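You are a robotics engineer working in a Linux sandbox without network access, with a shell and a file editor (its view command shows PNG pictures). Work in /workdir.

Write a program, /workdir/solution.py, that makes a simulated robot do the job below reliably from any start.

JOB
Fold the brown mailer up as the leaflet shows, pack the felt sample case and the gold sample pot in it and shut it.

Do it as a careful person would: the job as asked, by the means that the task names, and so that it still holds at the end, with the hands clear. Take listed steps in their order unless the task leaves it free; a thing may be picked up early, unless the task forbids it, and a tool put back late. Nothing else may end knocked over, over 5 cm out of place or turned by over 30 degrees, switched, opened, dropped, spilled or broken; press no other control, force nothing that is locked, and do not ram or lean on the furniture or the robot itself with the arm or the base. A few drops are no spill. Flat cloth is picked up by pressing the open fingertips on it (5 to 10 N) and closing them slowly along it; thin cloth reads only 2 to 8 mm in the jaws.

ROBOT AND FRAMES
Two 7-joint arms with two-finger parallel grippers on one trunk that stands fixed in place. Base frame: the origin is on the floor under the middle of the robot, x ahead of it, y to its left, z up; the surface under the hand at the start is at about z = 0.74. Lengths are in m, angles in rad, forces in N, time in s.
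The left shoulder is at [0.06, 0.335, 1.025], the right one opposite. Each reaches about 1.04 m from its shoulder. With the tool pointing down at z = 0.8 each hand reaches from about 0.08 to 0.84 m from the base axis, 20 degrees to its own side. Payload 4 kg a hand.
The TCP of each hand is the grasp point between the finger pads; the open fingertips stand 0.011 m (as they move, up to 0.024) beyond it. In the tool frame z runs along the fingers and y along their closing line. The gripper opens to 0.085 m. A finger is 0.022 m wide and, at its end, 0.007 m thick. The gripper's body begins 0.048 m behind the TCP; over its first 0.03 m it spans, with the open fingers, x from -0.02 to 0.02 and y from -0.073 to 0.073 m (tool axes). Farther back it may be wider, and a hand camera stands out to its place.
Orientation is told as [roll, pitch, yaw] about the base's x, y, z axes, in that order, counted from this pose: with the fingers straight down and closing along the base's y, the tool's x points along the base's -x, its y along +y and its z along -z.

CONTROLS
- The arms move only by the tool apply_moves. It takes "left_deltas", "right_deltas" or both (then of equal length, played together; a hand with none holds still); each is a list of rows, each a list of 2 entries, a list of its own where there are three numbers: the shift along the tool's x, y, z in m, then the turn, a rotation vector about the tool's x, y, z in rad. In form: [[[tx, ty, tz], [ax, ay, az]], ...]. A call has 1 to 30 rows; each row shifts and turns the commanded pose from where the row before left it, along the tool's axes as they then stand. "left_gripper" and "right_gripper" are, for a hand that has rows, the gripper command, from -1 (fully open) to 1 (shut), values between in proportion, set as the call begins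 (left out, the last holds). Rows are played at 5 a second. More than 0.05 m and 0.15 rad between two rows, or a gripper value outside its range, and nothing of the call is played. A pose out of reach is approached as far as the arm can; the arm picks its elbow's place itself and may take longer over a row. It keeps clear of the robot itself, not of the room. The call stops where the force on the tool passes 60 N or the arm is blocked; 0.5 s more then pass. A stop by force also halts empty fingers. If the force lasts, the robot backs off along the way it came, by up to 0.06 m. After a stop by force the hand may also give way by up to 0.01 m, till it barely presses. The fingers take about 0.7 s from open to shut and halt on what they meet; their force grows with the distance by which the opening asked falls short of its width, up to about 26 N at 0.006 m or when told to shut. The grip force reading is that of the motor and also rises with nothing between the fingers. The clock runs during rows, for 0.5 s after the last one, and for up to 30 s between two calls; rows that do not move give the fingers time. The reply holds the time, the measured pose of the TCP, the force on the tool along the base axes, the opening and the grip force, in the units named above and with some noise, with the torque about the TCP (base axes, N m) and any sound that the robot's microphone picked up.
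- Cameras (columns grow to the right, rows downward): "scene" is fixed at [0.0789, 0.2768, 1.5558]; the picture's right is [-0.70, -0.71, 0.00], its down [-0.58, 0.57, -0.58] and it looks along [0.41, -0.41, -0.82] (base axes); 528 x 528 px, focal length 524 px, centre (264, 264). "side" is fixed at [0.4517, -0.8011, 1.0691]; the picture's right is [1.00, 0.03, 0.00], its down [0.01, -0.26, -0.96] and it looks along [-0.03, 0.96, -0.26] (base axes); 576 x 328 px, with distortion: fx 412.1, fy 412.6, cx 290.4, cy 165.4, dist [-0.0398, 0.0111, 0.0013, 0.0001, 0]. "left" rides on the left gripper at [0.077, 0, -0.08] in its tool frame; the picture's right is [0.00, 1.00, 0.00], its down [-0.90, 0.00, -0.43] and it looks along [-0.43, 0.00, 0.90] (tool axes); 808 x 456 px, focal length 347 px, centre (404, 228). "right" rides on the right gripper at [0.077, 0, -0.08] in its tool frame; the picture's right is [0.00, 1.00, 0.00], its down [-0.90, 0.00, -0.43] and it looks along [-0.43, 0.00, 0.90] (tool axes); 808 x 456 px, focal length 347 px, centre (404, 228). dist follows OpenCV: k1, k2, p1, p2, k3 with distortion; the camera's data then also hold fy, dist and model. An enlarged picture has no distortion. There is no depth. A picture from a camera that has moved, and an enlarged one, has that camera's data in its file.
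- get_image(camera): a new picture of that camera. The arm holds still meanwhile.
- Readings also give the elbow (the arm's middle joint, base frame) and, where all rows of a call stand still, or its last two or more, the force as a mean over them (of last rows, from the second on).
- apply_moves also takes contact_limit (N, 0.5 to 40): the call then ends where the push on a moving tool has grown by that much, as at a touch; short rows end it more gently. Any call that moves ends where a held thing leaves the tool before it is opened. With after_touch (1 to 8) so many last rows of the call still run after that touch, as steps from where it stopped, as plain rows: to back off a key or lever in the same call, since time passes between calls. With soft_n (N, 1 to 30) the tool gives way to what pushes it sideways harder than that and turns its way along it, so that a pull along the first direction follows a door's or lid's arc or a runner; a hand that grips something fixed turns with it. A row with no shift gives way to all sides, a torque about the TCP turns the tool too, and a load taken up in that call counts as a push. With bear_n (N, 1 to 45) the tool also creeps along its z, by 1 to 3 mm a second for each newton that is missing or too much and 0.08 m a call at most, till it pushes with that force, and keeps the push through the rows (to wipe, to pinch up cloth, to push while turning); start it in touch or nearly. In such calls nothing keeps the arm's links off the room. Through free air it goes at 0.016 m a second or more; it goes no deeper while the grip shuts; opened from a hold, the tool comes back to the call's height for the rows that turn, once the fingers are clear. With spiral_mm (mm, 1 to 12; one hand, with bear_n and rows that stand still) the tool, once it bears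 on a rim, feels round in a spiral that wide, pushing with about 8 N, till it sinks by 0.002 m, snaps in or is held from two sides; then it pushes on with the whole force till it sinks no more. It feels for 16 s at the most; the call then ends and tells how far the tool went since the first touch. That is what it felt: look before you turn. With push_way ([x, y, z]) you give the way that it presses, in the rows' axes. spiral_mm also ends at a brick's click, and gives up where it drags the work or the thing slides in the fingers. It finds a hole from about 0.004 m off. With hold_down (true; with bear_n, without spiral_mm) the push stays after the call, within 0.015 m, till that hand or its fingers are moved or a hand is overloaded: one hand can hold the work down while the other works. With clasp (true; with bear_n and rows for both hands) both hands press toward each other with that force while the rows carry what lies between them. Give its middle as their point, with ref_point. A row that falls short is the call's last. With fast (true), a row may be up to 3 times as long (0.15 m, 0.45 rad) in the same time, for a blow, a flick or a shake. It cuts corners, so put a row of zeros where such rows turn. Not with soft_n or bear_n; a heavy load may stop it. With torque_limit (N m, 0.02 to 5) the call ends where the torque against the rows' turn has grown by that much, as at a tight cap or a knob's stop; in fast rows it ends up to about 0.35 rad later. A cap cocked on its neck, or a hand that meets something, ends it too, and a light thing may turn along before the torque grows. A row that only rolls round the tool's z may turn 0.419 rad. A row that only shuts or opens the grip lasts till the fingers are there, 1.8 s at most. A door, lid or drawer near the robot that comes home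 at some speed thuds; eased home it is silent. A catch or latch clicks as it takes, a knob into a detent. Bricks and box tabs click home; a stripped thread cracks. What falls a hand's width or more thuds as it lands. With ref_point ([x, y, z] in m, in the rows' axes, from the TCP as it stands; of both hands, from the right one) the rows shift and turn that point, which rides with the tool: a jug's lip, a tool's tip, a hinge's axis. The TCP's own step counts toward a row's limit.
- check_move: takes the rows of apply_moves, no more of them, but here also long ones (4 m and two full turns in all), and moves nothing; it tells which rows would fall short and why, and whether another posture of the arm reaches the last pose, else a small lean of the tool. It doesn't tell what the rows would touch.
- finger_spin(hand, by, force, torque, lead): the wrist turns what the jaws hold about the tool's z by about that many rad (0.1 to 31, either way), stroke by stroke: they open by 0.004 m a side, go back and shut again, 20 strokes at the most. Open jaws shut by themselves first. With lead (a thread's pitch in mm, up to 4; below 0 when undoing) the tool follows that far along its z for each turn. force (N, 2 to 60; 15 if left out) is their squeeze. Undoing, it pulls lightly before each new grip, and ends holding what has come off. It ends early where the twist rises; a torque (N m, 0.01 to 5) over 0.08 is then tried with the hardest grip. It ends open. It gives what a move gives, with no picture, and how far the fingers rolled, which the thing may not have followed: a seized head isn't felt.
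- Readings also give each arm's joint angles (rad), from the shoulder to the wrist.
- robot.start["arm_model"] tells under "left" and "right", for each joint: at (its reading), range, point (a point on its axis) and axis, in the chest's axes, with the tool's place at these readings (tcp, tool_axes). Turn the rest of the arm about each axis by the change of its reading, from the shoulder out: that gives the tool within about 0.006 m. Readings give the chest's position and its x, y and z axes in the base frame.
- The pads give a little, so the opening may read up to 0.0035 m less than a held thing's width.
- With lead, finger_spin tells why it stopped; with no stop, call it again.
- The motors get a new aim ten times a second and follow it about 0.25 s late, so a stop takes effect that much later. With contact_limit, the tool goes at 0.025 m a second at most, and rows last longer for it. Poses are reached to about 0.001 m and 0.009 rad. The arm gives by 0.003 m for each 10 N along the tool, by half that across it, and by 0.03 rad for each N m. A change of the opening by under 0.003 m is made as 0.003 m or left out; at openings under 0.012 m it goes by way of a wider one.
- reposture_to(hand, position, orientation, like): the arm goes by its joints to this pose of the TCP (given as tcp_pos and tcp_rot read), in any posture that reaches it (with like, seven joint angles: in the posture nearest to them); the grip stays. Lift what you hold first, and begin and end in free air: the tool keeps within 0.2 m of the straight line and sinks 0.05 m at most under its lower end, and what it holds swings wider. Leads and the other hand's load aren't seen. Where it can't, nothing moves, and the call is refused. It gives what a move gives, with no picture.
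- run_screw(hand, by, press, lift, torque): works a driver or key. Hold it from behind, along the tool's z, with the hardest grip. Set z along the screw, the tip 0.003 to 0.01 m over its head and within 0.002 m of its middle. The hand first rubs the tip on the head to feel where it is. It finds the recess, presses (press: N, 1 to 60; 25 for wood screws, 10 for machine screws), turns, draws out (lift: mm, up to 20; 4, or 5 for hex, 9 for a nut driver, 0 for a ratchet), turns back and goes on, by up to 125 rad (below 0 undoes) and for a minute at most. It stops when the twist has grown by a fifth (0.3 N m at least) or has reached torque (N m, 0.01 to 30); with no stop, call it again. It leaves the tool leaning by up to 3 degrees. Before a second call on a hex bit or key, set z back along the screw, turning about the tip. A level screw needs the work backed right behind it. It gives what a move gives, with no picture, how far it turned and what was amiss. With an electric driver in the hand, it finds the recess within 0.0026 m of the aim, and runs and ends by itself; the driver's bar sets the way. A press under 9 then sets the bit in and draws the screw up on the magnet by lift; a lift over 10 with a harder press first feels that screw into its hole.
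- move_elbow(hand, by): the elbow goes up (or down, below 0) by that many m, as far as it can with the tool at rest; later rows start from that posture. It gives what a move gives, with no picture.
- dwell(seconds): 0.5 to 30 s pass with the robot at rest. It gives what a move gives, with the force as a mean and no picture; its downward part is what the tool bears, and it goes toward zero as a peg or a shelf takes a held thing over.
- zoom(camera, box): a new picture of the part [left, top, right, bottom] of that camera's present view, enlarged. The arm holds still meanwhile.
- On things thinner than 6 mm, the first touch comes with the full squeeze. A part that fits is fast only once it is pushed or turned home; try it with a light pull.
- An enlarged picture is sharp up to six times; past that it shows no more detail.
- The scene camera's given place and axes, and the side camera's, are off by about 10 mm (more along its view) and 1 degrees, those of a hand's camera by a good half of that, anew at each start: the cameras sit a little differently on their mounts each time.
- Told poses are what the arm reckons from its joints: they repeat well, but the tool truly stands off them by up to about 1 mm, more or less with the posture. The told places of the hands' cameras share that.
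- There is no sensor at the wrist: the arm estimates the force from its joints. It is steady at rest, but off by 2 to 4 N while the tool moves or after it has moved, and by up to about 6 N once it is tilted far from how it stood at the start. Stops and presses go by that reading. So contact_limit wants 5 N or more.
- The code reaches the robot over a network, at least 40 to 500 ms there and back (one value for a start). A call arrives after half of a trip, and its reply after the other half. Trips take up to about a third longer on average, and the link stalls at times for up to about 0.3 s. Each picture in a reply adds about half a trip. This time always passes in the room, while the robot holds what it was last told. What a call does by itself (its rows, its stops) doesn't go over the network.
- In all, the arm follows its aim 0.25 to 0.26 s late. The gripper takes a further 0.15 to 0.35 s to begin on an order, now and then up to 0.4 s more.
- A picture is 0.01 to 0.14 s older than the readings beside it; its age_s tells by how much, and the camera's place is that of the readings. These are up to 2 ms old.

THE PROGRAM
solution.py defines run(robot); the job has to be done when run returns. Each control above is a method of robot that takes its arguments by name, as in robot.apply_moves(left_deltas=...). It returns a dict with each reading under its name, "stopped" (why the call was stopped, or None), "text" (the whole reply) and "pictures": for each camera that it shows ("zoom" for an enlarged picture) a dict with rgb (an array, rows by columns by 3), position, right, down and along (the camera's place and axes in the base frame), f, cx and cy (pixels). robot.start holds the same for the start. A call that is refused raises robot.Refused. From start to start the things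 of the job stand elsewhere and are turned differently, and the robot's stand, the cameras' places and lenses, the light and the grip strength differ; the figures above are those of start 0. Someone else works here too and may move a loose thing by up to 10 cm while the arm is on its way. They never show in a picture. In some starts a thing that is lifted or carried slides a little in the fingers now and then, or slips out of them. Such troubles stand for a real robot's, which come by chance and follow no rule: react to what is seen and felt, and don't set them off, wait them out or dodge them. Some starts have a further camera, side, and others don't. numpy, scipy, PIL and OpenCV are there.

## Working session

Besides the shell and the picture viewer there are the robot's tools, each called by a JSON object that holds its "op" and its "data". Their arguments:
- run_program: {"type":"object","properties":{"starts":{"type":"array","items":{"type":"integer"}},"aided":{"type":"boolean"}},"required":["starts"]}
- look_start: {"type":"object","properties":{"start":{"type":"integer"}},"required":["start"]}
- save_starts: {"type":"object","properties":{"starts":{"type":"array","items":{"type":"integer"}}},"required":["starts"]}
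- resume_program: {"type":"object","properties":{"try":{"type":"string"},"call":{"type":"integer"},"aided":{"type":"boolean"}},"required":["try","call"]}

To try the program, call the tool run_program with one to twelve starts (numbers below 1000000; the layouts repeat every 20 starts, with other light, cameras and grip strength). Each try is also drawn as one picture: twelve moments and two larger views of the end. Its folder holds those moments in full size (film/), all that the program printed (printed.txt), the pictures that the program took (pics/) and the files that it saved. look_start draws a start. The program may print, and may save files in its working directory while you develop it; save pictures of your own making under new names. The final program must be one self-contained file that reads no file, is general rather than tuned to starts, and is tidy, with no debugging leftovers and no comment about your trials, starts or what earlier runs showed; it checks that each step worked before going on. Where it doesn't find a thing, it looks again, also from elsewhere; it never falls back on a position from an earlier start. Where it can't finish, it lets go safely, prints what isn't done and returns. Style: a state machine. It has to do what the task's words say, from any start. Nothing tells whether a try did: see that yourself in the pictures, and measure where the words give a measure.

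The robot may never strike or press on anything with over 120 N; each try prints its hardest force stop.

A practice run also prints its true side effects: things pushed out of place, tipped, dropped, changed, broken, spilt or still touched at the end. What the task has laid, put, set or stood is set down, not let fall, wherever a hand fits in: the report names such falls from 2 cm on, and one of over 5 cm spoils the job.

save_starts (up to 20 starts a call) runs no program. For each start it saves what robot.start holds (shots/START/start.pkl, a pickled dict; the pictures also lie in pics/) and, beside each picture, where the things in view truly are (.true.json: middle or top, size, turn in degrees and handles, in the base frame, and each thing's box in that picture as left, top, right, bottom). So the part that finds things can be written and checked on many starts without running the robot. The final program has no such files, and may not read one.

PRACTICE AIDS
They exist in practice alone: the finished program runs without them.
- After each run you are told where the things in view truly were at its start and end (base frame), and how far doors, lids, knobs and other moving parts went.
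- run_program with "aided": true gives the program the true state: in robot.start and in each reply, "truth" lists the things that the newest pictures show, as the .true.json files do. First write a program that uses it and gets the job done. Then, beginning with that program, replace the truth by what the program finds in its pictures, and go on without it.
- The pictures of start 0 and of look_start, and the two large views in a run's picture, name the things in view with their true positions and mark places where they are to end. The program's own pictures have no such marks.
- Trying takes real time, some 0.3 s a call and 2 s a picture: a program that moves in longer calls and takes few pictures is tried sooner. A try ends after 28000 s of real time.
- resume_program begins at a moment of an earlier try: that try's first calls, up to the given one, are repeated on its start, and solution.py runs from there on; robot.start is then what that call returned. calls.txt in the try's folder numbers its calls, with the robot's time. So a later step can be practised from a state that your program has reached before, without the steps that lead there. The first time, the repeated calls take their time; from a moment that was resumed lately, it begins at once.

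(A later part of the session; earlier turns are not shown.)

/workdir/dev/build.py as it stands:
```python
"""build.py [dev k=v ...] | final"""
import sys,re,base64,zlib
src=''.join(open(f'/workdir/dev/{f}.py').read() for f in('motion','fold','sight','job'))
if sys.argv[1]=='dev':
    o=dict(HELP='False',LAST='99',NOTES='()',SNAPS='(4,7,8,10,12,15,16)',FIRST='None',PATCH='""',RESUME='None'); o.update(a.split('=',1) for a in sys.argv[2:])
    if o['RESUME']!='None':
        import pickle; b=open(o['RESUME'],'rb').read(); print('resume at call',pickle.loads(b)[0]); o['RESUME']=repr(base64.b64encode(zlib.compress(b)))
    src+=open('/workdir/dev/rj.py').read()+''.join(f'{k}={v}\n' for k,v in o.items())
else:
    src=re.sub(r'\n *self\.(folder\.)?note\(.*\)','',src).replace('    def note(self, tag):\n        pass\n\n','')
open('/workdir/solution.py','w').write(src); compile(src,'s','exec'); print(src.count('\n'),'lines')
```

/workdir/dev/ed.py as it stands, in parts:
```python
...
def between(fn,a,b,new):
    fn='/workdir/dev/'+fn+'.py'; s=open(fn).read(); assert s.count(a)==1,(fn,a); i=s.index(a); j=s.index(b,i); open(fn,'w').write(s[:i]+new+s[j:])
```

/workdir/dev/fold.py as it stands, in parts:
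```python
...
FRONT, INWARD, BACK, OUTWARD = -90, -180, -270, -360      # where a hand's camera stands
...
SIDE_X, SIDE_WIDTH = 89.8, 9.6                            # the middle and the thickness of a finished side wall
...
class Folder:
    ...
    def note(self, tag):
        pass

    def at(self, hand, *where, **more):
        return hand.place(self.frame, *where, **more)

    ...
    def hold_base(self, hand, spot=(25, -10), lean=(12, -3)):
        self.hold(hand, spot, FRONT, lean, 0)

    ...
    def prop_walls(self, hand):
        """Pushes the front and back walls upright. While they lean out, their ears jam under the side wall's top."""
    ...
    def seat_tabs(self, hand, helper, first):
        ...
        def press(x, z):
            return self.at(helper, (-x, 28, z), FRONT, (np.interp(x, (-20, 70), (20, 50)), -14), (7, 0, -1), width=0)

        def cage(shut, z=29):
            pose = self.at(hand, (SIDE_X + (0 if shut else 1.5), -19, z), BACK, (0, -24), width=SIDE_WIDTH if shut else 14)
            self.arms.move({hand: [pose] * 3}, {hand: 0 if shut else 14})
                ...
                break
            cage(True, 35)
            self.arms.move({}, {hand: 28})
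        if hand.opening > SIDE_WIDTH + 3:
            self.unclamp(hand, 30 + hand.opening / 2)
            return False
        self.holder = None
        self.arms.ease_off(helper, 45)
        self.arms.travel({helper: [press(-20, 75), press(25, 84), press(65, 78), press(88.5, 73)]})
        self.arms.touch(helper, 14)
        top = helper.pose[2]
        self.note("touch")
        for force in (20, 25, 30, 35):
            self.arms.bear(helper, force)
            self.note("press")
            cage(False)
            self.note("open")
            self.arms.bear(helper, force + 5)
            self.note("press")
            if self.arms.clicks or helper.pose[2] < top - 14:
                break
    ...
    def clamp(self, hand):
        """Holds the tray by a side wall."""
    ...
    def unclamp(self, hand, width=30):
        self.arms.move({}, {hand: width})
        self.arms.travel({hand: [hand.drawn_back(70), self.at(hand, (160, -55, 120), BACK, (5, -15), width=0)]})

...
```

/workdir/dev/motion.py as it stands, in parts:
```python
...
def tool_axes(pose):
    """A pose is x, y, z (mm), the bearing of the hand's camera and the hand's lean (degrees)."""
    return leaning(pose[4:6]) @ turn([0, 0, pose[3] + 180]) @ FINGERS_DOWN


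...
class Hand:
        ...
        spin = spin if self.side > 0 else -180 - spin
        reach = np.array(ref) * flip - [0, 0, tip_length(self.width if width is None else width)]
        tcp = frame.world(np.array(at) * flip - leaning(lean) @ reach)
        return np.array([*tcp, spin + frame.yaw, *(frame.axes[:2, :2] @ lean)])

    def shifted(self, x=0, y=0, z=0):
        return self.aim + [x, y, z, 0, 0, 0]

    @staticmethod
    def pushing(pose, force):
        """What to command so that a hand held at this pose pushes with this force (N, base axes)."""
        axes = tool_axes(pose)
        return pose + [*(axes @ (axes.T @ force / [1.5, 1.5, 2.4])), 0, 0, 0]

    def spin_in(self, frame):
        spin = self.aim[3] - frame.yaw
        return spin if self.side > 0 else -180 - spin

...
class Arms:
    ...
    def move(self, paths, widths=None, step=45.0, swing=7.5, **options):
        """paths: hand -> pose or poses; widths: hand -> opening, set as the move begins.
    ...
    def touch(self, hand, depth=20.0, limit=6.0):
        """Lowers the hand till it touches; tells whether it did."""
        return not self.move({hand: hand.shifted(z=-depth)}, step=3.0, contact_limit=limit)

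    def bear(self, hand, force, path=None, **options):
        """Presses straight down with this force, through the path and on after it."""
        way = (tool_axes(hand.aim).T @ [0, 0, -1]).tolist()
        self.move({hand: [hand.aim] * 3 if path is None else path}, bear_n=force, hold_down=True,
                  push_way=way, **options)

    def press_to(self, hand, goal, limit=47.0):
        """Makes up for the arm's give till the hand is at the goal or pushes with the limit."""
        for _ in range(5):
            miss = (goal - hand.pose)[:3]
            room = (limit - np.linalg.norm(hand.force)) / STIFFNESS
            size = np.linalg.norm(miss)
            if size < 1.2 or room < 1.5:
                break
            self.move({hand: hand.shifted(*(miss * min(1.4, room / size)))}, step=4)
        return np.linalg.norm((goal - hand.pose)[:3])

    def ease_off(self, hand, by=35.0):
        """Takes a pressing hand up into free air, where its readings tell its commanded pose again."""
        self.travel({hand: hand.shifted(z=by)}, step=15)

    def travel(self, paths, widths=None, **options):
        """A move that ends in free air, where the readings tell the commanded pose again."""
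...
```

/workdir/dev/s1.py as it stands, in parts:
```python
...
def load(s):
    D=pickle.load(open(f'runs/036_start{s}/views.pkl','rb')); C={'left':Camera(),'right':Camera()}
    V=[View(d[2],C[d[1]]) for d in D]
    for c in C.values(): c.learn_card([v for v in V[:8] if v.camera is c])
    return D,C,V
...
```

{"op": "resume_program", "data": {"try": "044_start311", "call": 178, "aided": true}}

```text
start 311: the program ran to its end; ended at 421 s after 60 calls; force stops 0; side effects: none; picture: runs/048_start311/film.png
truly, at the start (base frame, m): brown mailer middle [0.409, 0.033, 0.741], turned -64.0 degrees; felt sample case middle [0.542, 0.312, 0.748], turned -83.0 degrees; brown mailer inside top [0.412, 0.035, 0.743], turned -64.0 degrees; gold sample pot middle [0.489, -0.285, 0.748], turned 68.0 degrees; brown mailer right inner wall middle [0.491, -0.136, 0.741], turned to 0.0 degrees (shut 90.0, open 0.0); brown mailer right wall top middle [0.477, -0.107, 0.741], turned to 0.0 degrees (shut 90.0, open 0.0); brown mailer right outer wall middle [0.463, -0.077, 0.741], turned to -0.0 degrees (shut 90.0, open 0.0); brown mailer right front ear middle [0.383, -0.107, 0.741], turned to -0.0 degrees (shut 90.0, open 0.0); brown mailer right back ear middle [0.535, -0.033, 0.741], turned to 0.0 degrees (shut 90.0, open 0.0); brown mailer left lid wing middle [0.517, 0.201, 0.741], turned to 0.0 degrees (shut 90.0, open 0.0); brown mailer left back ear middle [0.434, 0.174, 0.741], turned to 0.0 degrees (shut 90.0, open 0.0); brown mailer right lid wing middle [0.608, 0.015, 0.741], turned to 0.0 degrees (shut 90.0, open 0.0); brown mailer front wall middle [0.332, -0.005, 0.741], turned to 0.0 degrees (shut 90.0, open 0.0); brown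 mailer left wall top middle [0.34, 0.173, 0.741], turned to 0.0 degrees (shut 90.0, open 0.0); brown mailer left inner wall middle [0.326, 0.202, 0.741], turned to 0.0 degrees (shut 90.0, open 0.0); brown mailer lid middle [0.562, 0.108, 0.741], turned to -0.0 degrees (shut 90.0, open 0.0)
truly, at the end (base frame, m): brown mailer middle [0.456, -0.058, 0.741], turned -88.0 degrees; felt sample case middle [0.542, 0.312, 0.748], turned -83.0 degrees; brown mailer inside top [0.46, -0.058, 0.743], turned -88.0 degrees; gold sample pot middle [0.458, -0.345, 0.748], turned 67.0 degrees; brown mailer lid middle [0.515, -0.056, 0.855], turned to 0.6 degrees (shut 90.0, open 0.0); brown mailer tuck flap middle [0.515, -0.056, 0.936], turned to 4.2 degrees (shut 90.0, open 0.0); brown mailer left lid wing middle [0.513, 0.047, 0.856], turned to 0.2 degrees (shut 90.0, open 0.0); brown mailer back wall middle [0.513, -0.056, 0.771], turned to 88.1 degrees (shut 90.0, open 0.0); brown mailer front wall middle [0.398, -0.06, 0.771], turned to 88.1 degrees (shut 90.0, open 0.0); brown mailer right wall top middle [0.458, -0.148, 0.801], turned to 85.5 degrees (shut 90.0, open 0.0); brown mailer right lid wing middle [0.518, -0.16, 0.856], turned to 1.1 degrees (shut 90.0, open 0.0); brown mailer right front ear middle [0.426, -0.149, 0.77], turned to 89.5 degrees (shut 90.0, open 0.0); brown mailer left back ear middle [0.524, 0.055, 0.769], turned to -33.6 degrees (shut 90.0, open 0.0); brown mailer right inner wall middle [0.458, -0.144, 0.772], turned to 93.8 degrees (shut 90.0, open 0.0); brown mailer right back ear middle [0.491, -0.147, 0.771], turned to 89.5 degrees (shut 90.0, open 0.0); brown mailer right outer wall middle [0.458, -0.152, 0.771], turned to 89.5 degrees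 (shut 90.0, open 0.0)
truly, parts that move: brown mailer right inner wall turns from 90 (shut) to 0 (open) degrees: 0 at the start, -14.5 to 112.2 on the way, 93.8 at the end; brown mailer right wall top turns from 90 (shut) to 0 (open) degrees: 0 at the start, -3.4 to 86.8 on the way, 85.5 at the end; brown mailer right outer wall turns from 90 (shut) to 0 (open) degrees: -0 at the start, -0.1 to 91.2 on the way, 89.5 at the end; brown mailer right front ear turns from 90 (shut) to 0 (open) degrees: -0 at the start, -78.2 to 140.1 on the way, 89.5 at the end; brown mailer right back ear turns from 90 (shut) to 0 (open) degrees: 0 at the start, -72.2 to 130.7 on the way, 89.5 at the end; brown mailer left lid wing turns from 90 (shut) to 0 (open) degrees: 0 at the start, 0 to 0.2 on the way, 0.2 at the end; brown mailer left back ear turns from 90 (shut) to 0 (open) degrees: 0 at the start, -72.2 to 0.4 on the way, -33.6 at the end; brown mailer right lid wing turns from 90 (shut) to 0 (open) degrees: 0 at the start, 0 to 1.2 on the way, 1.1 at the end
```

```bash
cd /workdir && grep -E "^  (=|raised|eased|regrip)|^8|TROUB|^  #" runs/048_*/log.txt | sed -E 's/ r(fe|be|out)(89|90)//g; s/ l[fb]e-[0-9]+//g' | cut -c1-150
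```

```text
  raised   #189 t338 [453 -62] -88.0 1 front83 back82 rtop-3 rin-14 lout2 L[-3,4,31]w0 R[2,-4,-13]w3 E245 q6 [0.5 0.3]
  eased    #190 t340 [453 -62] -88.0 0 front83 back82 rtop-3 rin-14 L[-4,4,31]w0 R[1,-6,-4]w3 E245 q6 [0.5 0.3]
  regrip   #194 t348 [453 -62] -88.0 0 front83 back82 rfe95 rbe94 rout91 rin-4 L[-3,4,32]w0 R[1,-5,1]w3 E245 q6 [0.5 0.3]
  = shut   top68.5 in111.4 tabx86.8 z3.1 f82.5 b82.2 tilt0 edge(-31.7,0.2) F[-3, 3, 31] w9.6 clicks0
  = touch  top67.8 in112.2 tabx86.9 z3.2 f82.5 b82.4 tilt0 edge(90.8,62.1) F[-2, 2, 2] w9.2 clicks0
  = press  top68.1 in111.9 tabx86.9 z3.1 f82.5 b82.4 tilt0 edge(92.3,61.0) F[-5, 5, 18] w9.2 clicks0
  = open   top69.2 in109.6 tabx85.6 z3.0 f82.5 b82.5 tilt2 edge(94.5,60.9) F[-5, 4, 20] w14.4 clicks0
  = press  top69.4 in109.4 tabx85.6 z3.0 f82.6 b82.6 tilt3 edge(95.4,60.8) F[-6, 3, 25] w14.4 clicks0
  = light  top69.3 in109.5 tabx85.6 z3.0 f82.6 b82.6 tilt0 edge(91.8,60.6) F[-3, 2, 10] w14.4 clicks0
  = shut   top69.4 in110.6 tabx86.8 z3.0 f82.6 b82.6 tilt0 edge(91.6,60.7) F[-2, 1, 8] w9.2 clicks0
  = press  top70.0 in110.0 tabx86.8 z2.9 f82.6 b82.6 tilt1 edge(92.2,60.5) F[-5, 6, 24] w9.2 clicks0
  = open   top73.0 in106.0 tabx85.7 z2.6 f82.7 b82.7 tilt3 edge(94.7,60.5) F[-4, 3, 24] w14.4 clicks0
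  = press  top79.8 in99.4 tabx85.7 z1.8 f83.2 b83.2 tilt4 edge(95.6,59.6) F[-4, 4, 29] w14.8 clicks0
  # 225 heard: click, click
  = light  top81.0 in98.3 tabx85.8 z1.7 f87.4 b87.3 tilt0 edge(91.7,60.0) F[-2, 2, 11] w14.4 clicks2
  = shut   top80.9 in99.5 tabx86.9 z1.7 f88.0 b87.9 tilt0 edge(91.5,60.1) F[-2, 1, 9] w9.6 clicks2
  = press  top81.4 in99.0 tabx86.9 z1.6 f88.0 b87.9 tilt1 edge(92.2,59.6) F[-6, 8, 28] w9.6 clicks2
  = open   top82.8 in97.6 tabx86.9 z1.5 f88.0 b87.9 tilt3 edge(95.1,59.3) F[-5, 4, 29] w14.0 clicks2
  = press  top86.5 in94.0 tabx86.9 z1.0 f88.0 b87.9 tilt4 edge(95.5,59.0) F[-5, 4, 35] w14.0 clicks2
8 ight wall in #238 t420 [456 -58] -88.0 0 front88 back88 tuck4 rtop86 rin94 L[-1,1,-1]w0 R[0,0,2]w30 E285 q6 [-0.6 -0.5]
```

```bash
cd /workdir && python - <<'E'
import sys; sys.path.insert(0,'dev'); from ed import *
between('motion','''    @staticmethod
    def pushing(''','''    def spin_in(''','')
between('motion','''    def bear(self, hand''','''    def press_to(''','''    def bear(self, hand, force):
        """Presses straight down with this force, and keeps it up. The arm gives more across the tool than along it."""
        way = tool_axes(hand.aim).T @ [0, 0, -1] * [2, 2, 1]
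        self.move({hand: [hand.aim] * 3}, bear_n=force, hold_down=True, push_way=(way / np.linalg.norm(way)).tolist())

''')
sub('fold','press(65, 78), press(88.5, 73)]','press(65, 78), press(86.5, 73)]')
sub('fold','for force in (20, 25, 30, 35):','for force in (15, 20, 25, 30):')
E
python dev/build.py dev RESUME=runs/044_start311/state8.pkl FIRST=8 LAST=10 'SNAPS=()'
```

```text
resume at call 178
1726 lines
```

{"op": "resume_program", "data": {"try": "044_start311", "call": 178, "aided": true}}

```text
start 311: the program ran to its end; ended at 601 s after 154 calls; force stops 0; side effects: none; picture: runs/049_start311/film.png
truly, at the start (base frame, m): brown mailer middle [0.409, 0.033, 0.741], turned -64.0 degrees; felt sample case middle [0.542, 0.312, 0.748], turned -83.0 degrees; brown mailer inside top [0.412, 0.035, 0.743], turned -64.0 degrees; gold sample pot middle [0.489, -0.285, 0.748], turned 68.0 degrees; brown mailer right inner wall middle [0.491, -0.136, 0.741], turned to 0.0 degrees (shut 90.0, open 0.0); brown mailer right wall top middle [0.477, -0.107, 0.741], turned to 0.0 degrees (shut 90.0, open 0.0); brown mailer right outer wall middle [0.463, -0.077, 0.741], turned to -0.0 degrees (shut 90.0, open 0.0); brown mailer right front ear middle [0.383, -0.107, 0.741], turned to -0.0 degrees (shut 90.0, open 0.0); brown mailer right back ear middle [0.535, -0.033, 0.741], turned to 0.0 degrees (shut 90.0, open 0.0); brown mailer left lid wing middle [0.517, 0.201, 0.741], turned to 0.0 degrees (shut 90.0, open 0.0); brown mailer left back ear middle [0.434, 0.174, 0.741], turned to 0.0 degrees (shut 90.0, open 0.0); brown mailer right lid wing middle [0.608, 0.015, 0.741], turned to 0.0 degrees (shut 90.0, open 0.0); brown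 mailer front wall middle [0.332, -0.005, 0.741], turned to 0.0 degrees (shut 90.0, open 0.0); brown mailer left wall top middle [0.34, 0.173, 0.741], turned to 0.0 degrees (shut 90.0, open 0.0); brown mailer left inner wall middle [0.326, 0.202, 0.741], turned to 0.0 degrees (shut 90.0, open 0.0); brown mailer lid middle [0.562, 0.108, 0.741], turned to -0.0 degrees (shut 90.0, open 0.0)
truly, at the end (base frame, m): brown mailer middle [0.455, -0.061, 0.741], turned -88.0 degrees; felt sample case middle [0.542, 0.312, 0.748], turned -83.0 degrees; brown mailer inside top [0.459, -0.061, 0.743], turned -88.0 degrees; gold sample pot middle [0.458, -0.345, 0.748], turned 67.0 degrees; brown mailer lid middle [0.514, -0.059, 0.855], turned to -0.7 degrees (shut 90.0, open 0.0); brown mailer tuck flap middle [0.514, -0.059, 0.936], turned to 4.1 degrees (shut 90.0, open 0.0); brown mailer right lid wing middle [0.517, -0.162, 0.856], turned to 0.9 degrees (shut 90.0, open 0.0); brown mailer right wall top middle [0.458, -0.151, 0.801], turned to 84.0 degrees (shut 90.0, open 0.0); brown mailer back wall middle [0.512, -0.059, 0.771], turned to 89.1 degrees (shut 90.0, open 0.0); brown mailer right inner wall middle [0.458, -0.147, 0.772], turned to 95.3 degrees (shut 90.0, open 0.0); brown mailer right back ear middle [0.49, -0.15, 0.77], turned to 89.5 degrees (shut 90.0, open 0.0); brown mailer right outer wall middle [0.458, -0.154, 0.771], turned to 89.5 degrees (shut 90.0, open 0.0); brown mailer front wall middle [0.398, -0.062, 0.771], turned to 89.1 degrees (shut 90.0, open 0.0); brown mailer left wall top middle [0.452, 0.03, 0.801], turned to 83.0 degrees (shut 90.0, open 0.0); brown mailer right front ear middle [0.426, -0.152, 0.77], turned to 89.5 degrees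 (shut 90.0, open 0.0); brown mailer left lid wing middle [0.511, 0.045, 0.856], turned to -1.4 degrees (shut 90.0, open 0.0)
truly, parts that move: brown mailer right inner wall turns from 90 (shut) to 0 (open) degrees: 0 at the start, -14.4 to 111.9 on the way, 95.3 at the end; brown mailer right wall top turns from 90 (shut) to 0 (open) degrees: 0 at the start, -3.4 to 85.3 on the way, 84 at the end; brown mailer right outer wall turns from 90 (shut) to 0 (open) degrees: -0 at the start, -0.1 to 92 on the way, 89.5 at the end; brown mailer right front ear turns from 90 (shut) to 0 (open) degrees: -0 at the start, -0 to 105.8 on the way, 89.5 at the end; brown mailer right back ear turns from 90 (shut) to 0 (open) degrees: 0 at the start, 0 to 103 on the way, 89.5 at the end; brown mailer left lid wing turns from 90 (shut) to 0 (open) degrees: 0 at the start, -1.5 to 1.3 on the way, -1.4 at the end; brown mailer left back ear turns from 90 (shut) to 0 (open) degrees: 0 at the start, -32.7 to 133.3 on the way, 89.5 at the end; brown mailer right lid wing turns from 90 (shut) to 0 (open) degrees: 0 at the start, 0 to 1.2 on the way, 0.9 at the end
```

```bash
cd /workdir && grep -E "^  (=|raised|eased)|^8|^10|TROUB|^  #" runs/049_*/log.txt | grep -v "move_e\|repost" | sed -E 's/ r(fe|be|out)(89|90)//g; s/ l[fb]e-[0-9]+//g' | cut -c1-150
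```

```text
  raised   #189 t337 [452 -62] -88.0 1 front83 back82 rtop-3 rin-14 lout2 L[-2,4,32]w0 R[0,-3,-11]w3 E246 q6 [0.5 0.3]
  eased    #190 t338 [453 -62] -88.0 0 front83 back82 rtop-3 rin-14 L[-3,5,32]w0 R[2,-3,-8]w3 E244 q6 [0.5 0.3]
  = shut   top68.3 in111.6 tabx86.8 z3.1 f82.5 b82.5 tilt0 edge(-31.7,0.0) F[-2, 4, 31] w9.6 clicks0
  = touch  top68.1 in111.9 tabx86.9 z3.1 f82.5 b82.5 tilt0 edge(88.9,63.3) F[-2, 1, -1] w9.2 clicks0
  = press  top68.2 in111.8 tabx86.9 z3.1 f82.5 b82.5 tilt0 edge(89.0,61.5) F[-2, 1, 13] w9.2 clicks0
  = open   top69.2 in109.4 tabx85.4 z3.0 f82.6 b82.5 tilt0 edge(89.3,61.0) F[-2, 2, 16] w14.8 clicks0
  = press  top69.3 in109.3 tabx85.4 z3.0 f82.6 b82.6 tilt0 edge(89.5,60.8) F[-2, 0, 20] w14.8 clicks0
  = light  top69.3 in109.4 tabx85.5 z3.0 f82.6 b82.6 tilt0 edge(89.5,60.9) F[0, -1, 10] w14.8 clicks0
  = shut   top69.8 in110.2 tabx86.8 z2.9 f82.6 b82.6 tilt0 edge(89.4,61.2) F[0, 0, 9] w9.6 clicks0
  = press  top70.0 in110.1 tabx86.9 z2.9 f82.6 b82.6 tilt0 edge(89.3,60.4) F[-2, 0, 19] w9.2 clicks0
  = open   top72.8 in106.2 tabx85.7 z2.6 f82.7 b82.7 tilt0 edge(89.0,60.1) F[-3, 0, 20] w14.4 clicks0
  = press  top77.5 in101.7 tabx85.7 z2.1 f83.1 b83.1 tilt0 edge(89.2,59.7) F[-3, 0, 26] w14.4 clicks0
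  = light  top79.1 in100.1 tabx85.7 z1.9 f83.4 b83.4 tilt0 edge(88.8,60.2) F[-2, 0, 10] w14.4 clicks0
  = shut   top79.9 in100.5 tabx86.9 z1.8 f83.5 b83.5 tilt0 edge(89.0,60.3) F[-2, 0, 9] w9.6 clicks0
  # 227 heard: click, click
  = press  top80.2 in100.2 tabx86.9 z1.8 f87.1 b87.0 tilt0 edge(89.2,60.0) F[-2, -2, 22] w9.6 clicks2
  = open   top81.6 in98.7 tabx86.8 z1.6 f87.9 b87.8 tilt0 edge(88.8,59.5) F[-3, 1, 26] w14.4 clicks2
  = press  top83.7 in96.7 tabx86.9 z1.3 f87.9 b87.9 tilt0 edge(88.8,59.3) F[-4, 0, 31] w14.4 clicks2
8 ight wall in #237 t418 [454 -58] -88.0 0 front88 back88 tuck4 rtop84 rin95 L[-1,2,-1]w0 R[0,0,1]w30 E278 q6 [-0.6 -0.4]
  raised   #293 t531 [454 -60] -88.0 1 front87 back87 rtop84 rin95 lfe89 lout88 ltop-4 lin-12 L[0,3,-9]w4 R[-1,0,33]w0 E273 q6 [0.3 1.2]
  eased    #294 t532 [454 -60] -88.0 0 front87 back87 rtop84 rin95 lfe90 lout90 ltop-4 lin-14 L[1,3,-3]w4 R[-1,0,30]w0 E272 q6 [0.3 1.2]
  = shut   top70.6 in109.5 tabx86.9 z2.9 f87.7 b87.4 tilt0 edge(-31.6,0.1) F[0, 1, 32] w9.6 clicks0
  = touch  top71.1 in109.0 tabx86.9 z2.8 f87.7 b87.5 tilt0 edge(85.8,63.2) F[1, 0, -1] w9.2 clicks0
  = press  top72.4 in107.8 tabx86.9 z2.7 f87.7 b87.5 tilt0 edge(81.3,57.1) F[0, -4, 8] w9.2 clicks0
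  # 325 heard: click, click
  = open   top83.1 in96.2 tabx85.7 z1.4 f88.9 b88.8 tilt0 edge(75.2,37.6) F[0, 0, -3] w14.4 clicks2
  = press  top83.1 in96.2 tabx85.7 z1.4 f88.9 b88.8 tilt0 edge(69.9,19.8) F[-1, 0, -2] w14.4 clicks2
10 left wall in #332 t601 [455 -61] -88.0 0 front89 back89 tuck4 rtop84 rin95 ltop83 L[-1,1,-1]w30 R[1,2,0]w0 E296 q6 [-0.5  0.7]
```

```bash
cd /workdir && python - <<'E'
import sys; sys.path.insert(0,'dev'); from ed import *
between('fold','''    def seat_tabs(''','''    def clamp(''','''    def cage(self, hand, shut, z=29):
        """Shut, the fingers squeeze a side wall, with its tabs over their slots. Open, the inner finger stays where it is."""
        pose = self.at(hand, (SIDE_X + (0 if shut else 2.2), -19, z), BACK, (0, -24), width=SIDE_WIDTH if shut else 14)
        self.arms.move({hand: [pose] * 3}, {hand: 0 if shut else 14})
        self.note("shut" if shut else "open")

    def seat_tabs(self, hand, helper, first):
        """One hand keeps the inner wall upright while the other presses the wall's top. Tells whether the tabs clicked."""
        def pose(x, z):
            return self.at(helper, (-x, 28, z), FRONT, (np.interp(x, (-20, 70), (20, 50)), -14), (7, 0, -1), width=0)
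        self.arms.clicks = 0
        for _ in range(3):
            self.cage(hand, True)
            if not SIDE_WIDTH + 3 < hand.opening < 26:
                break
            self.cage(hand, True, 35)
            self.arms.move({}, {hand: 28})
        if hand.opening > SIDE_WIDTH + 3:
            self.unclamp(hand, 30 + hand.opening / 2)
            return False
        self.holder = None
        self.arms.ease_off(helper, 45)
        if first:
            self.cage(hand, False)
            self.prop_walls(helper)
            self.cage(hand, True)
        self.arms.travel({helper: [pose(-20, 75), pose(25, 84), pose(65, 78)]})
        for x in 88.5, 87.5, 90, 88.5:
            self.arms.travel({helper: pose(x, 73)})
            self.press_top(hand, helper)
            if self.arms.clicks:
                break
        self.arms.travel({helper: [pose(65, 78), pose(25, 84), pose(-20, 100)]})
        if not self.arms.clicks:
            self.hold_base(helper)
        self.unclamp(hand)
        return self.arms.clicks > 0

    def press_top(self, hand, helper):
        """The helper presses the squeezed wall's top, ever harder, and each time the squeeze is let go under it."""
        def slipped():
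            return helper.pose[2] < above - 22
        above = helper.aim[2]
        self.arms.touch(helper, 14)
        self.note("touch")
        for force in 20, 28, 35:
            self.arms.bear(helper, force)
            self.note("press")
            self.cage(hand, False)
            if not slipped():
                self.arms.bear(helper, 33 if self.arms.clicks else force + 3)
                self.note("press")
            if self.arms.clicks or slipped():
                break
            self.arms.bear(helper, 8)
            self.cage(hand, True)
        self.arms.ease_off(helper, above + 3 - min(helper.pose[2], helper.aim[2]))
        self.cage(hand, True)

''')
E
python dev/build.py dev RESUME=runs/044_start311/state8.pkl FIRST=8 LAST=10 'SNAPS=()'; grep -n "aim" dev/motion.py | sed -n 1,3p >/dev/null; python - <<'E'
import pickle
for s in (309,313,314): print(s,pickle.load(open(f'/workdir/runs/044_start{s}/state8.pkl','rb'))[0])
E
```

```text
resume at call 178
1739 lines
309 198
313 190
314 173
```

{"op": "resume_program", "data": {"try": "044_start311", "call": 178, "aided": true}}

```text
start 311: the program ran to its end; ended at 638 s after 164 calls; force stops 0; side effects: none; picture: runs/050_start311/film.png
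truly, at the start (base frame, m): brown mailer middle [0.409, 0.033, 0.741], turned -64.0 degrees; felt sample case middle [0.542, 0.312, 0.748], turned -83.0 degrees; brown mailer inside top [0.412, 0.035, 0.743], turned -64.0 degrees; gold sample pot middle [0.489, -0.285, 0.748], turned 68.0 degrees; brown mailer right inner wall middle [0.491, -0.136, 0.741], turned to 0.0 degrees (shut 90.0, open 0.0); brown mailer right wall top middle [0.477, -0.107, 0.741], turned to 0.0 degrees (shut 90.0, open 0.0); brown mailer right outer wall middle [0.463, -0.077, 0.741], turned to -0.0 degrees (shut 90.0, open 0.0); brown mailer right front ear middle [0.383, -0.107, 0.741], turned to -0.0 degrees (shut 90.0, open 0.0); brown mailer right back ear middle [0.535, -0.033, 0.741], turned to 0.0 degrees (shut 90.0, open 0.0); brown mailer left lid wing middle [0.517, 0.201, 0.741], turned to 0.0 degrees (shut 90.0, open 0.0); brown mailer left back ear middle [0.434, 0.174, 0.741], turned to 0.0 degrees (shut 90.0, open 0.0); brown mailer right lid wing middle [0.608, 0.015, 0.741], turned to 0.0 degrees (shut 90.0, open 0.0); brown mailer front wall middle [0.332, -0.005, 0.741], turned to 0.0 degrees (shut 90.0, open 0.0); brown mailer left wall top middle [0.34, 0.173, 0.741], turned to 0.0 degrees (shut 90.0, open 0.0); brown mailer left inner wall middle [0.326, 0.202, 0.741], turned to 0.0 degrees (shut 90.0, open 0.0); brown mailer lid middle [0.562, 0.108, 0.741], turned to -0.0 degrees (shut 90.0, open 0.0)
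truly, at the end (base frame, m): brown mailer middle [0.457, -0.061, 0.741], turned -88.0 degrees; felt sample case middle [0.542, 0.312, 0.748], turned -83.0 degrees; brown mailer inside top [0.461, -0.061, 0.743], turned -88.0 degrees; gold sample pot middle [0.458, -0.345, 0.748], turned 67.0 degrees; brown mailer lid middle [0.516, -0.059, 0.855], turned to -1.1 degrees (shut 90.0, open 0.0); brown mailer tuck flap middle [0.517, -0.059, 0.936], turned to 4.0 degrees (shut 90.0, open 0.0); brown mailer right lid wing middle [0.518, -0.163, 0.856], turned to 0.6 degrees (shut 90.0, open 0.0); brown mailer right wall top middle [0.459, -0.151, 0.801], turned to 80.9 degrees (shut 90.0, open 0.0); brown mailer back wall middle [0.513, -0.059, 0.771], turned to 89.2 degrees (shut 90.0, open 0.0); brown mailer right inner wall middle [0.459, -0.147, 0.773], turned to 98.3 degrees (shut 90.0, open 0.0); brown mailer right back ear middle [0.491, -0.15, 0.77], turned to 89.5 degrees (shut 90.0, open 0.0); brown mailer right outer wall middle [0.459, -0.154, 0.771], turned to 89.6 degrees (shut 90.0, open 0.0); brown mailer front wall middle [0.4, -0.063, 0.771], turned to 89.3 degrees (shut 90.0, open 0.0); brown mailer left wall top middle [0.454, 0.029, 0.8], turned to 91.2 degrees (shut 90.0, open 0.0); brown mailer right front ear middle [0.427, -0.152, 0.77], turned to 89.5 degrees (shut 90.0, open 0.0); brown mailer left lid wing middle [0.513, 0.044, 0.856], turned to -1.4 degrees (shut 90.0, open 0.0)
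truly, parts that move: brown mailer right inner wall turns from 90 (shut) to 0 (open) degrees: 0 at the start, -14.2 to 115.8 on the way, 98.3 at the end; brown mailer right wall top turns from 90 (shut) to 0 (open) degrees: 0 at the start, -3.4 to 83.2 on the way, 80.9 at the end; brown mailer right outer wall turns from 90 (shut) to 0 (open) degrees: -0 at the start, -0.1 to 91.3 on the way, 89.6 at the end; brown mailer right front ear turns from 90 (shut) to 0 (open) degrees: -0 at the start, -0 to 98.3 on the way, 89.5 at the end; brown mailer right back ear turns from 90 (shut) to 0 (open) degrees: 0 at the start, 0 to 96.8 on the way, 89.5 at the end; brown mailer left lid wing turns from 90 (shut) to 0 (open) degrees: 0 at the start, -1.4 to 0.2 on the way, -1.4 at the end; brown mailer left back ear turns from 90 (shut) to 0 (open) degrees: 0 at the start, -32.7 to 133.8 on the way, 89.5 at the end; brown mailer right lid wing turns from 90 (shut) to 0 (open) degrees: 0 at the start, 0 to 1.2 on the way, 0.6 at the end
```

```bash
cd /workdir && grep -E "^  (=)|^8|^10|TROUB|^  #" runs/050_*/log.txt | grep -v "move_e\|repost" | sed -E 's/ r(fe|be|out)(89|90)//g; s/ l[fb]e-[0-9]+//g' | cut -c1-150
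```

```text
  = shut   top68.7 in111.3 tabx86.9 z3.1 f82.4 b82.1 tilt0 edge(-31.8,0.1) F[-2, 4, 31] w9.6 clicks0
  = open   top64.4 in106.5 tabx77.6 z4.3 f82.4 b82.4 tilt0 edge(-33.3,45.1) F[0, 0, -2] w14.8 clicks0
  = shut   top64.0 in115.8 tabx86.9 z3.6 f89.9 b91.0 tilt0 edge(-31.4,86.8) F[-1, 1, -1] w9.2 clicks0
  = touch  top64.0 in115.8 tabx86.9 z3.6 f89.9 b90.9 tilt0 edge(89.1,63.0) F[-1, 2, 3] w9.2 clicks0
  = press  top64.2 in115.6 tabx86.9 z3.6 f89.9 b90.9 tilt0 edge(89.4,61.2) F[-2, 2, 19] w9.2 clicks0
  # 233 heard: click, click
  = open   top80.7 in98.5 tabx85.7 z1.7 f89.9 b90.9 tilt0 edge(89.9,59.6) F[0, 1, 19] w14.4 clicks2
  = press  top82.8 in97.6 tabx86.9 z1.5 f89.9 b90.9 tilt0 edge(89.7,59.4) F[-3, 3, 33] w14.4 clicks2
  = shut   top82.1 in98.3 tabx86.9 z1.5 f89.9 b90.8 tilt0 edge(88.9,75.7) F[-2, 3, -2] w9.6 clicks2
8 ight wall in #242 t435 [455 -59] -89.0 0 front90 back91 tuck4 rtop81 rin98 L[-1,1,-2]w0 R[1,-1,-1]w30 E185 q6 [-0.5 -0.5]
  = shut   top72.6 in107.5 tabx86.8 z2.6 f87.8 b87.5 tilt0 edge(-30.7,0.1) F[-2, -1, 32] w9.2 clicks0
  = touch  top72.8 in107.4 tabx86.9 z2.6 f87.8 b87.6 tilt0 edge(88.5,61.7) F[1, -1, 5] w9.6 clicks0
  = press  top73.4 in106.8 tabx86.9 z2.5 f87.9 b87.6 tilt0 edge(88.2,60.6) F[1, 2, 18] w9.6 clicks0
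  # 334 heard: click, click
  = open   top86.0 in94.2 tabx86.6 z1.1 f89.1 b88.9 tilt0 edge(87.6,59.5) F[0, 2, 20] w14.4 clicks2
  = press  top92.7 in87.7 tabx86.8 z0.3 f89.1 b89.0 tilt0 edge(87.3,58.8) F[0, 6, 31] w14.4 clicks2
  = shut   top92.4 in88.0 tabx86.8 z0.3 f89.2 b89.1 tilt0 edge(87.9,76.7) F[0, 1, -2] w9.6 clicks2
10 left wall in #342 t638 [457 -61] -88.0 0 front89 back89 tuck4 rtop81 rin98 ltop91 L[0,1,-1]w30 R[1,-1,0]w0 E298 q6 [-0.5  1.1]
```

```bash
cd /workdir && python - <<'E'
import sys; sys.path.insert(0,'dev'); from ed import *
sub('fold','self.arms.bear(helper, 33 if','self.arms.bear(helper, 41 if')
sub('fold','for x in 88.5, 87.5, 90, 88.5:','for x in 88.2, 89.5, 87, 88.2:')
E
grep -n -B9 -A12 "^TROUBLE" runs/044_start310/log.txt | sed -E 's/ [lr](fe|be|out|top|in)(8[5-9]|9[0-4])//g' | cut -c1-200; /tmp/sm runs/044_start31[02389]
```

```text
121-  # 450 move_e l E 258 [ 0.4  0.5 -0.   2.2 -1.7  0.4  1.1]
122-  flat     #452 t786 [442 -56] -90.0 1 front90 lid-15 rwing91 lwing172 L[-4,0,1]w0 R[3,-4,-1]w10 E302 q6 [ 0.2 -0.3]
123-  # 456 move_e l E 295 [ 0.2  0.4  0.2  2.1 -1.   0.8  0.7]
124-  wing     #456 t793 [438 -55] -88.0 0 front90 back89 lid-2 rwing91 lwing94 L[2,-2,2]w0 R[-1,-2,-1]w10 E296 q6 [ 0.4 -0.3]
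125-    see #465 True 1 [ 0.2 -0.1 -0.2] n311 e1.1 b0.001 d0.2 0.9s rwing(78,91)
126-14 the wings in #465 t806 [438 -55] -88.0 0 lid-2 rwing91 lwing94 L[2,-1,1]w85 R[0,-4,-2]w85 E295 q6 [ 0.8 -0.3]
127-    see #467 True 1 [ 0.2 -0.1 -0.2] n313 e1.1 b0.001 d0.2 1.2s
128-    see #471 True 1 [ 0.6  0.2 -0.4] n294 e0.9 b0.002 d0.2 0.4s
129-  # 477 stopped in row 10 (left hand): the arm was blocked (arm near the other arm); the commanded pose is now the measured one
130:TROUBLE stopped in row 10 (left hand): the arm was blocked (arm near the other arm); the commanded pose is now the measured one
131-trouble    #478 t831 [440 -54] -88.0 0 front90 back85 lid-22 tuck88 rwing91 lwing94 L[2,-1,1]w10 R[-4,0,0]w3 E298 q6 [ 0.1 -0.9]
132-    q [ 1.3  0.7  0.6  2.1  0.   0.1 -1. ] [ 1.2  0.7  0.7  2.5 -0.1 -0.9 -2.1]
133-  # 482 right hand out of reach, approached as far as the arm can: row 3 (row 3: joint 4 at its end (1 is at the shoulder); short by 0.018 m and 0.0 rad)
134-  # 488 repost r E 239 [-1.2  0.3 -1.5  2.4  0.8  0.4 -2.4]
135-    see #492 True 2 [0.2 0.5 0. ] n372 e0.6 b0.001 d0.2 1.6s
136-    see #495 True 1 [0.4 0.1 0.1] n220 e0.7 b0.004 d0.2 0.4s rwing(70,91)
137-    see #504 True 1 [0.2 0.  0.1] n220 e0.6 b0.005 d0.2 0.4s rwing(68,91)
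138-15 he tuck flap #509 t898 [430 -54] -90.0 0 lid-8 tuck44 rwing91 lwing94 L[3,0,0]w85 R[0,0,-2]w85 E287 q6 [ 0.1 -1.9]
139-    see #512 True 1 [0.5 0.2 0.2] n319 e0.8 b0.000 d0.2 0.3s
140-    see #516 True 1 [ 0.9  0.3 -0.6] n196 e0.7 b0.000 d0.3 0.2s rwing(71,91)
141-  closing  #518 t917 [432 -54] -91.0 0 front89 back91 lid48 tuck107 rwing91 lwing94 L[4,-2,3]w0 R[-5,-1,3]w51 E291 q6 [0.3 1. ]
142-  bent     #519 t918 [432 -54] -91.0 0 front89 back91 lid48 tuck115 rwing91 lwing94 L[4,-2,3]w0 R[-7,-1,3]w51 E276 q6 [1. 1.]
== runs/044_start310
 >8:rtop93 rin86 >10:ltop93 >14:rwing91 lwing94
  # 477 stopped in row 10 (left hand): the arm was blocked (arm near the other arm)
  TROUBLE stopped in row 10 (left hand): the arm was blocked (arm near the other arm)
  trouble    #478 t831 [440 -54] -88.0 0 back85 lid-22 tuck88 rwing91 rtop88 lwing94 ltop92 lin89 L[2,-1,1]w10 R[-4,0,0]w3 E298 q6 [ 0.1 -0.9]
  # 482 right hand out of reach, row 3 (row 3: joint 4 at its end ; short by 0.018 m and 0.0 rad)
 >15:lid-8 tuck44 >bent:lid48 tuck115 >16:rtop87 ltop91 #540 t952 Emax 369
== runs/044_start312
  # 221 stopped in row 2 (left hand): the force on the tool passed its limit at 60 N
  TROUBLE stopped in row 2 (left hand): the force on the tool passed its limit at 60 N
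  trouble    #222 t324 [462 -55] -90.0 0 front83 back82 rout81 lfe-41 lbe-31 L[0,2,2]w0 R[-1,-2,0]w8 E253 q6 [0.5 0.3]
  see #234 True 1 [-1.1 -4.4 -0.2] n287 e1.2 b0.009 d0.5 1.5s
  see #286 True 1 [-0.6 -0.2 -0. ] n216 e0.7 b0.001 d0.1 1.4s rbe(43,73)
  see #294 True 1 [-0.9 -0.5  0.1] n229 e0.8 b0.001 d0.1 1.2s rbe(43,73)
 >8:rtop93 rin86 >10:ltop93 >14:rwing91 lwing93 >15:lid-8 tuck45 >bent:lid50 tuck116 >16:rtop88 ltop90 #599 t915 Emax 351
== runs/044_start313
  TROUBLE the tabs did not click
  trouble    #250 t371 [450 -59] -89.0 0 front83 back83 rfe80 rbe80 rtop41 rin67 lfe-41 lbe-32 L[-5,6,33]w0 R[0,1,-2]w30 E281 q6 [-0.6 -0.5]
  see #264 True 1 [-0.6 -0.2  0. ] n343 e1.1 b0.000 d0.2 1.5s rin(98,67)
 >8:rtop94 rin86 >10:ltop93
  TROUBLE the felt sample case is not in the fingers
  trouble    #451 t686 [455 -58] -89.0 0 rtop83 rin96 ltop93 lin86 L[0,1,-2]w0 R[-2,2,0]w0 E271 q6 [0.4 0.6]
 >14:rwing90 lwing92 >15:lid-8 tuck45 >bent:lid50 tuck115 >16:rtop82 ltop90 #628 t941 Emax 379
== runs/044_start318
 >8:rtop93 rin86 >10:ltop94 >14:rwing91 lwing92 >15:lid-7 tuck45 >bent:lid50 tuck114 >16:rtop85 ltop91 #524 t837 Emax 373
== runs/044_start319
 >8:rtop93 rin86 >10:ltop85 >14:rwing91 lwing92 >15:lid-8 tuck45 >bent:lid51 tuck114 >16:rtop81 ltop84 #549 t864 Emax 421
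```

```bash
cd /workdir; ls dev; wc -l dev/{motion,fold,sight,job}.py; ls runs | tail -5; ls /tmp/sm /tmp/lg /tmp/lh; cat /tmp/sm; cat dev/build.py
```

```text
base.py
build.py
e1.py
e2.py
e3.py
e4.py
ed.py
fold.py
geo.py
handpics.py
ik.py
job.py
k1.py
k2.py
k3.py
k4.py
k5.py
k6.py
l1.py
l2.py
l3.py
l4.py
l45.py
l5.py
l6.py
lay.py
lg
lh
lj.py
lrun.py
lsim.py
motion.py
old
old41
real.py
rect.py
rect2.py
rj.py
s1.py
s2.py
s3.py
s4.py
seat.py
seq.py
sight.py
sm
t1.py
t2.py
t3.py
true_poses.npy
v1.py
v2.py
wall.py
  272 dev/motion.py
  489 dev/fold.py
  356 dev/sight.py
  513 dev/job.py
 1630 total
046_start309
047_start309
048_start311
049_start311
050_start311
/tmp/lg
/tmp/lh
/tmp/sm
#!/bin/bash
# summary of a run's log: troubles, odd replies, big vision errors, key states
for r in "$@"; do echo "== $r"; python3 - $r/log.txt <<'P'
import sys,re
L=open(sys.argv[1]).read().split('\n'); E=0; out=[]
for l in L:
    m=re.search(r' E(\d+) q6',l)
    if m: E=max(E,int(m.group(1)))
    s=l.strip()
    if s.startswith('see'):
        m=re.match(r'see #\d+ (\w+) (\d) \[([^\]]*)\]',s); e=[abs(float(x)) for x in m.group(3).split()]
        off=[(k,int(a),int(b)) for k,a,b in re.findall(r'(\w+)\((-?\d+),(-?\d+)\)',s)]
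        if m.group(1)=='False' or (max(e)<50 and max(e)>3.2) or any(abs(a-b)>27 for k,a,b in off): out.append(s)
    elif s.startswith(('TROUBLE','trouble','HELPED')): out.append(s)
    elif s.startswith('#') and not re.search('move_e|repost|click|: row 1$',s): out.append(s)
    elif re.match(r'(8|10|14|15|16) |bent.*lid',s):
        keys={'8':'rtop|rin','10':'ltop|lin','14':'.wing','15':'lid|tuck','16':'lid|tuck|.top','bent':'lid|tuck'}[s.split()[0]]
        out.append('>'+s.split()[0]+':'+' '.join(re.findall(r'\b(?:%s)-?\d+'%keys,s))+(' '+' '.join(re.findall(r'#\d+ t\d+',s)) if s.startswith('16') else ''))
t=''
for o in out:
    o=re.sub(r' [lr](fe|be|out)(8[5-9]|9[0-4])| (back|front)(8[6-9]|9[01])|; the commanded.*| \(the readings.*|approached as far as the arm can: |\(1 is at the shoulder\)','',o)[:170]
    t+=(' '+o) if o[0]=='>' else '\n  '+o+'\n'
print(re.sub('\n+','\n',t).strip('\n'),'Emax',E)
P
done
"""build.py [dev k=v ...] | final"""
import sys,re,base64,zlib
src=''.join(open(f'/workdir/dev/{f}.py').read() for f in('motion','fold','sight','job'))
if sys.argv[1]=='dev':
    o=dict(HELP='False',LAST='99',NOTES='()',SNAPS='(4,7,8,10,12,15,16)',FIRST='None',PATCH='""',RESUME='None'); o.update(a.split('=',1) for a in sys.argv[2:])
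    if o['RESUME']!='None':
        import pickle; b=open(o['RESUME'],'rb').read(); print('resume at call',pickle.loads(b)[0]); o['RESUME']=repr(base64.b64encode(zlib.compress(b)))
    src+=open('/workdir/dev/rj.py').read()+''.join(f'{k}={v}\n' for k,v in o.items())
else:
    src=re.sub(r'\n *self\.(folder\.)?note\(.*\)','',src).replace('    def note(self, tag):\n        pass\n\n','')
open('/workdir/solution.py','w').write(src); compile(src,'s','exec'); print(src.count('\n'),'lines')
```

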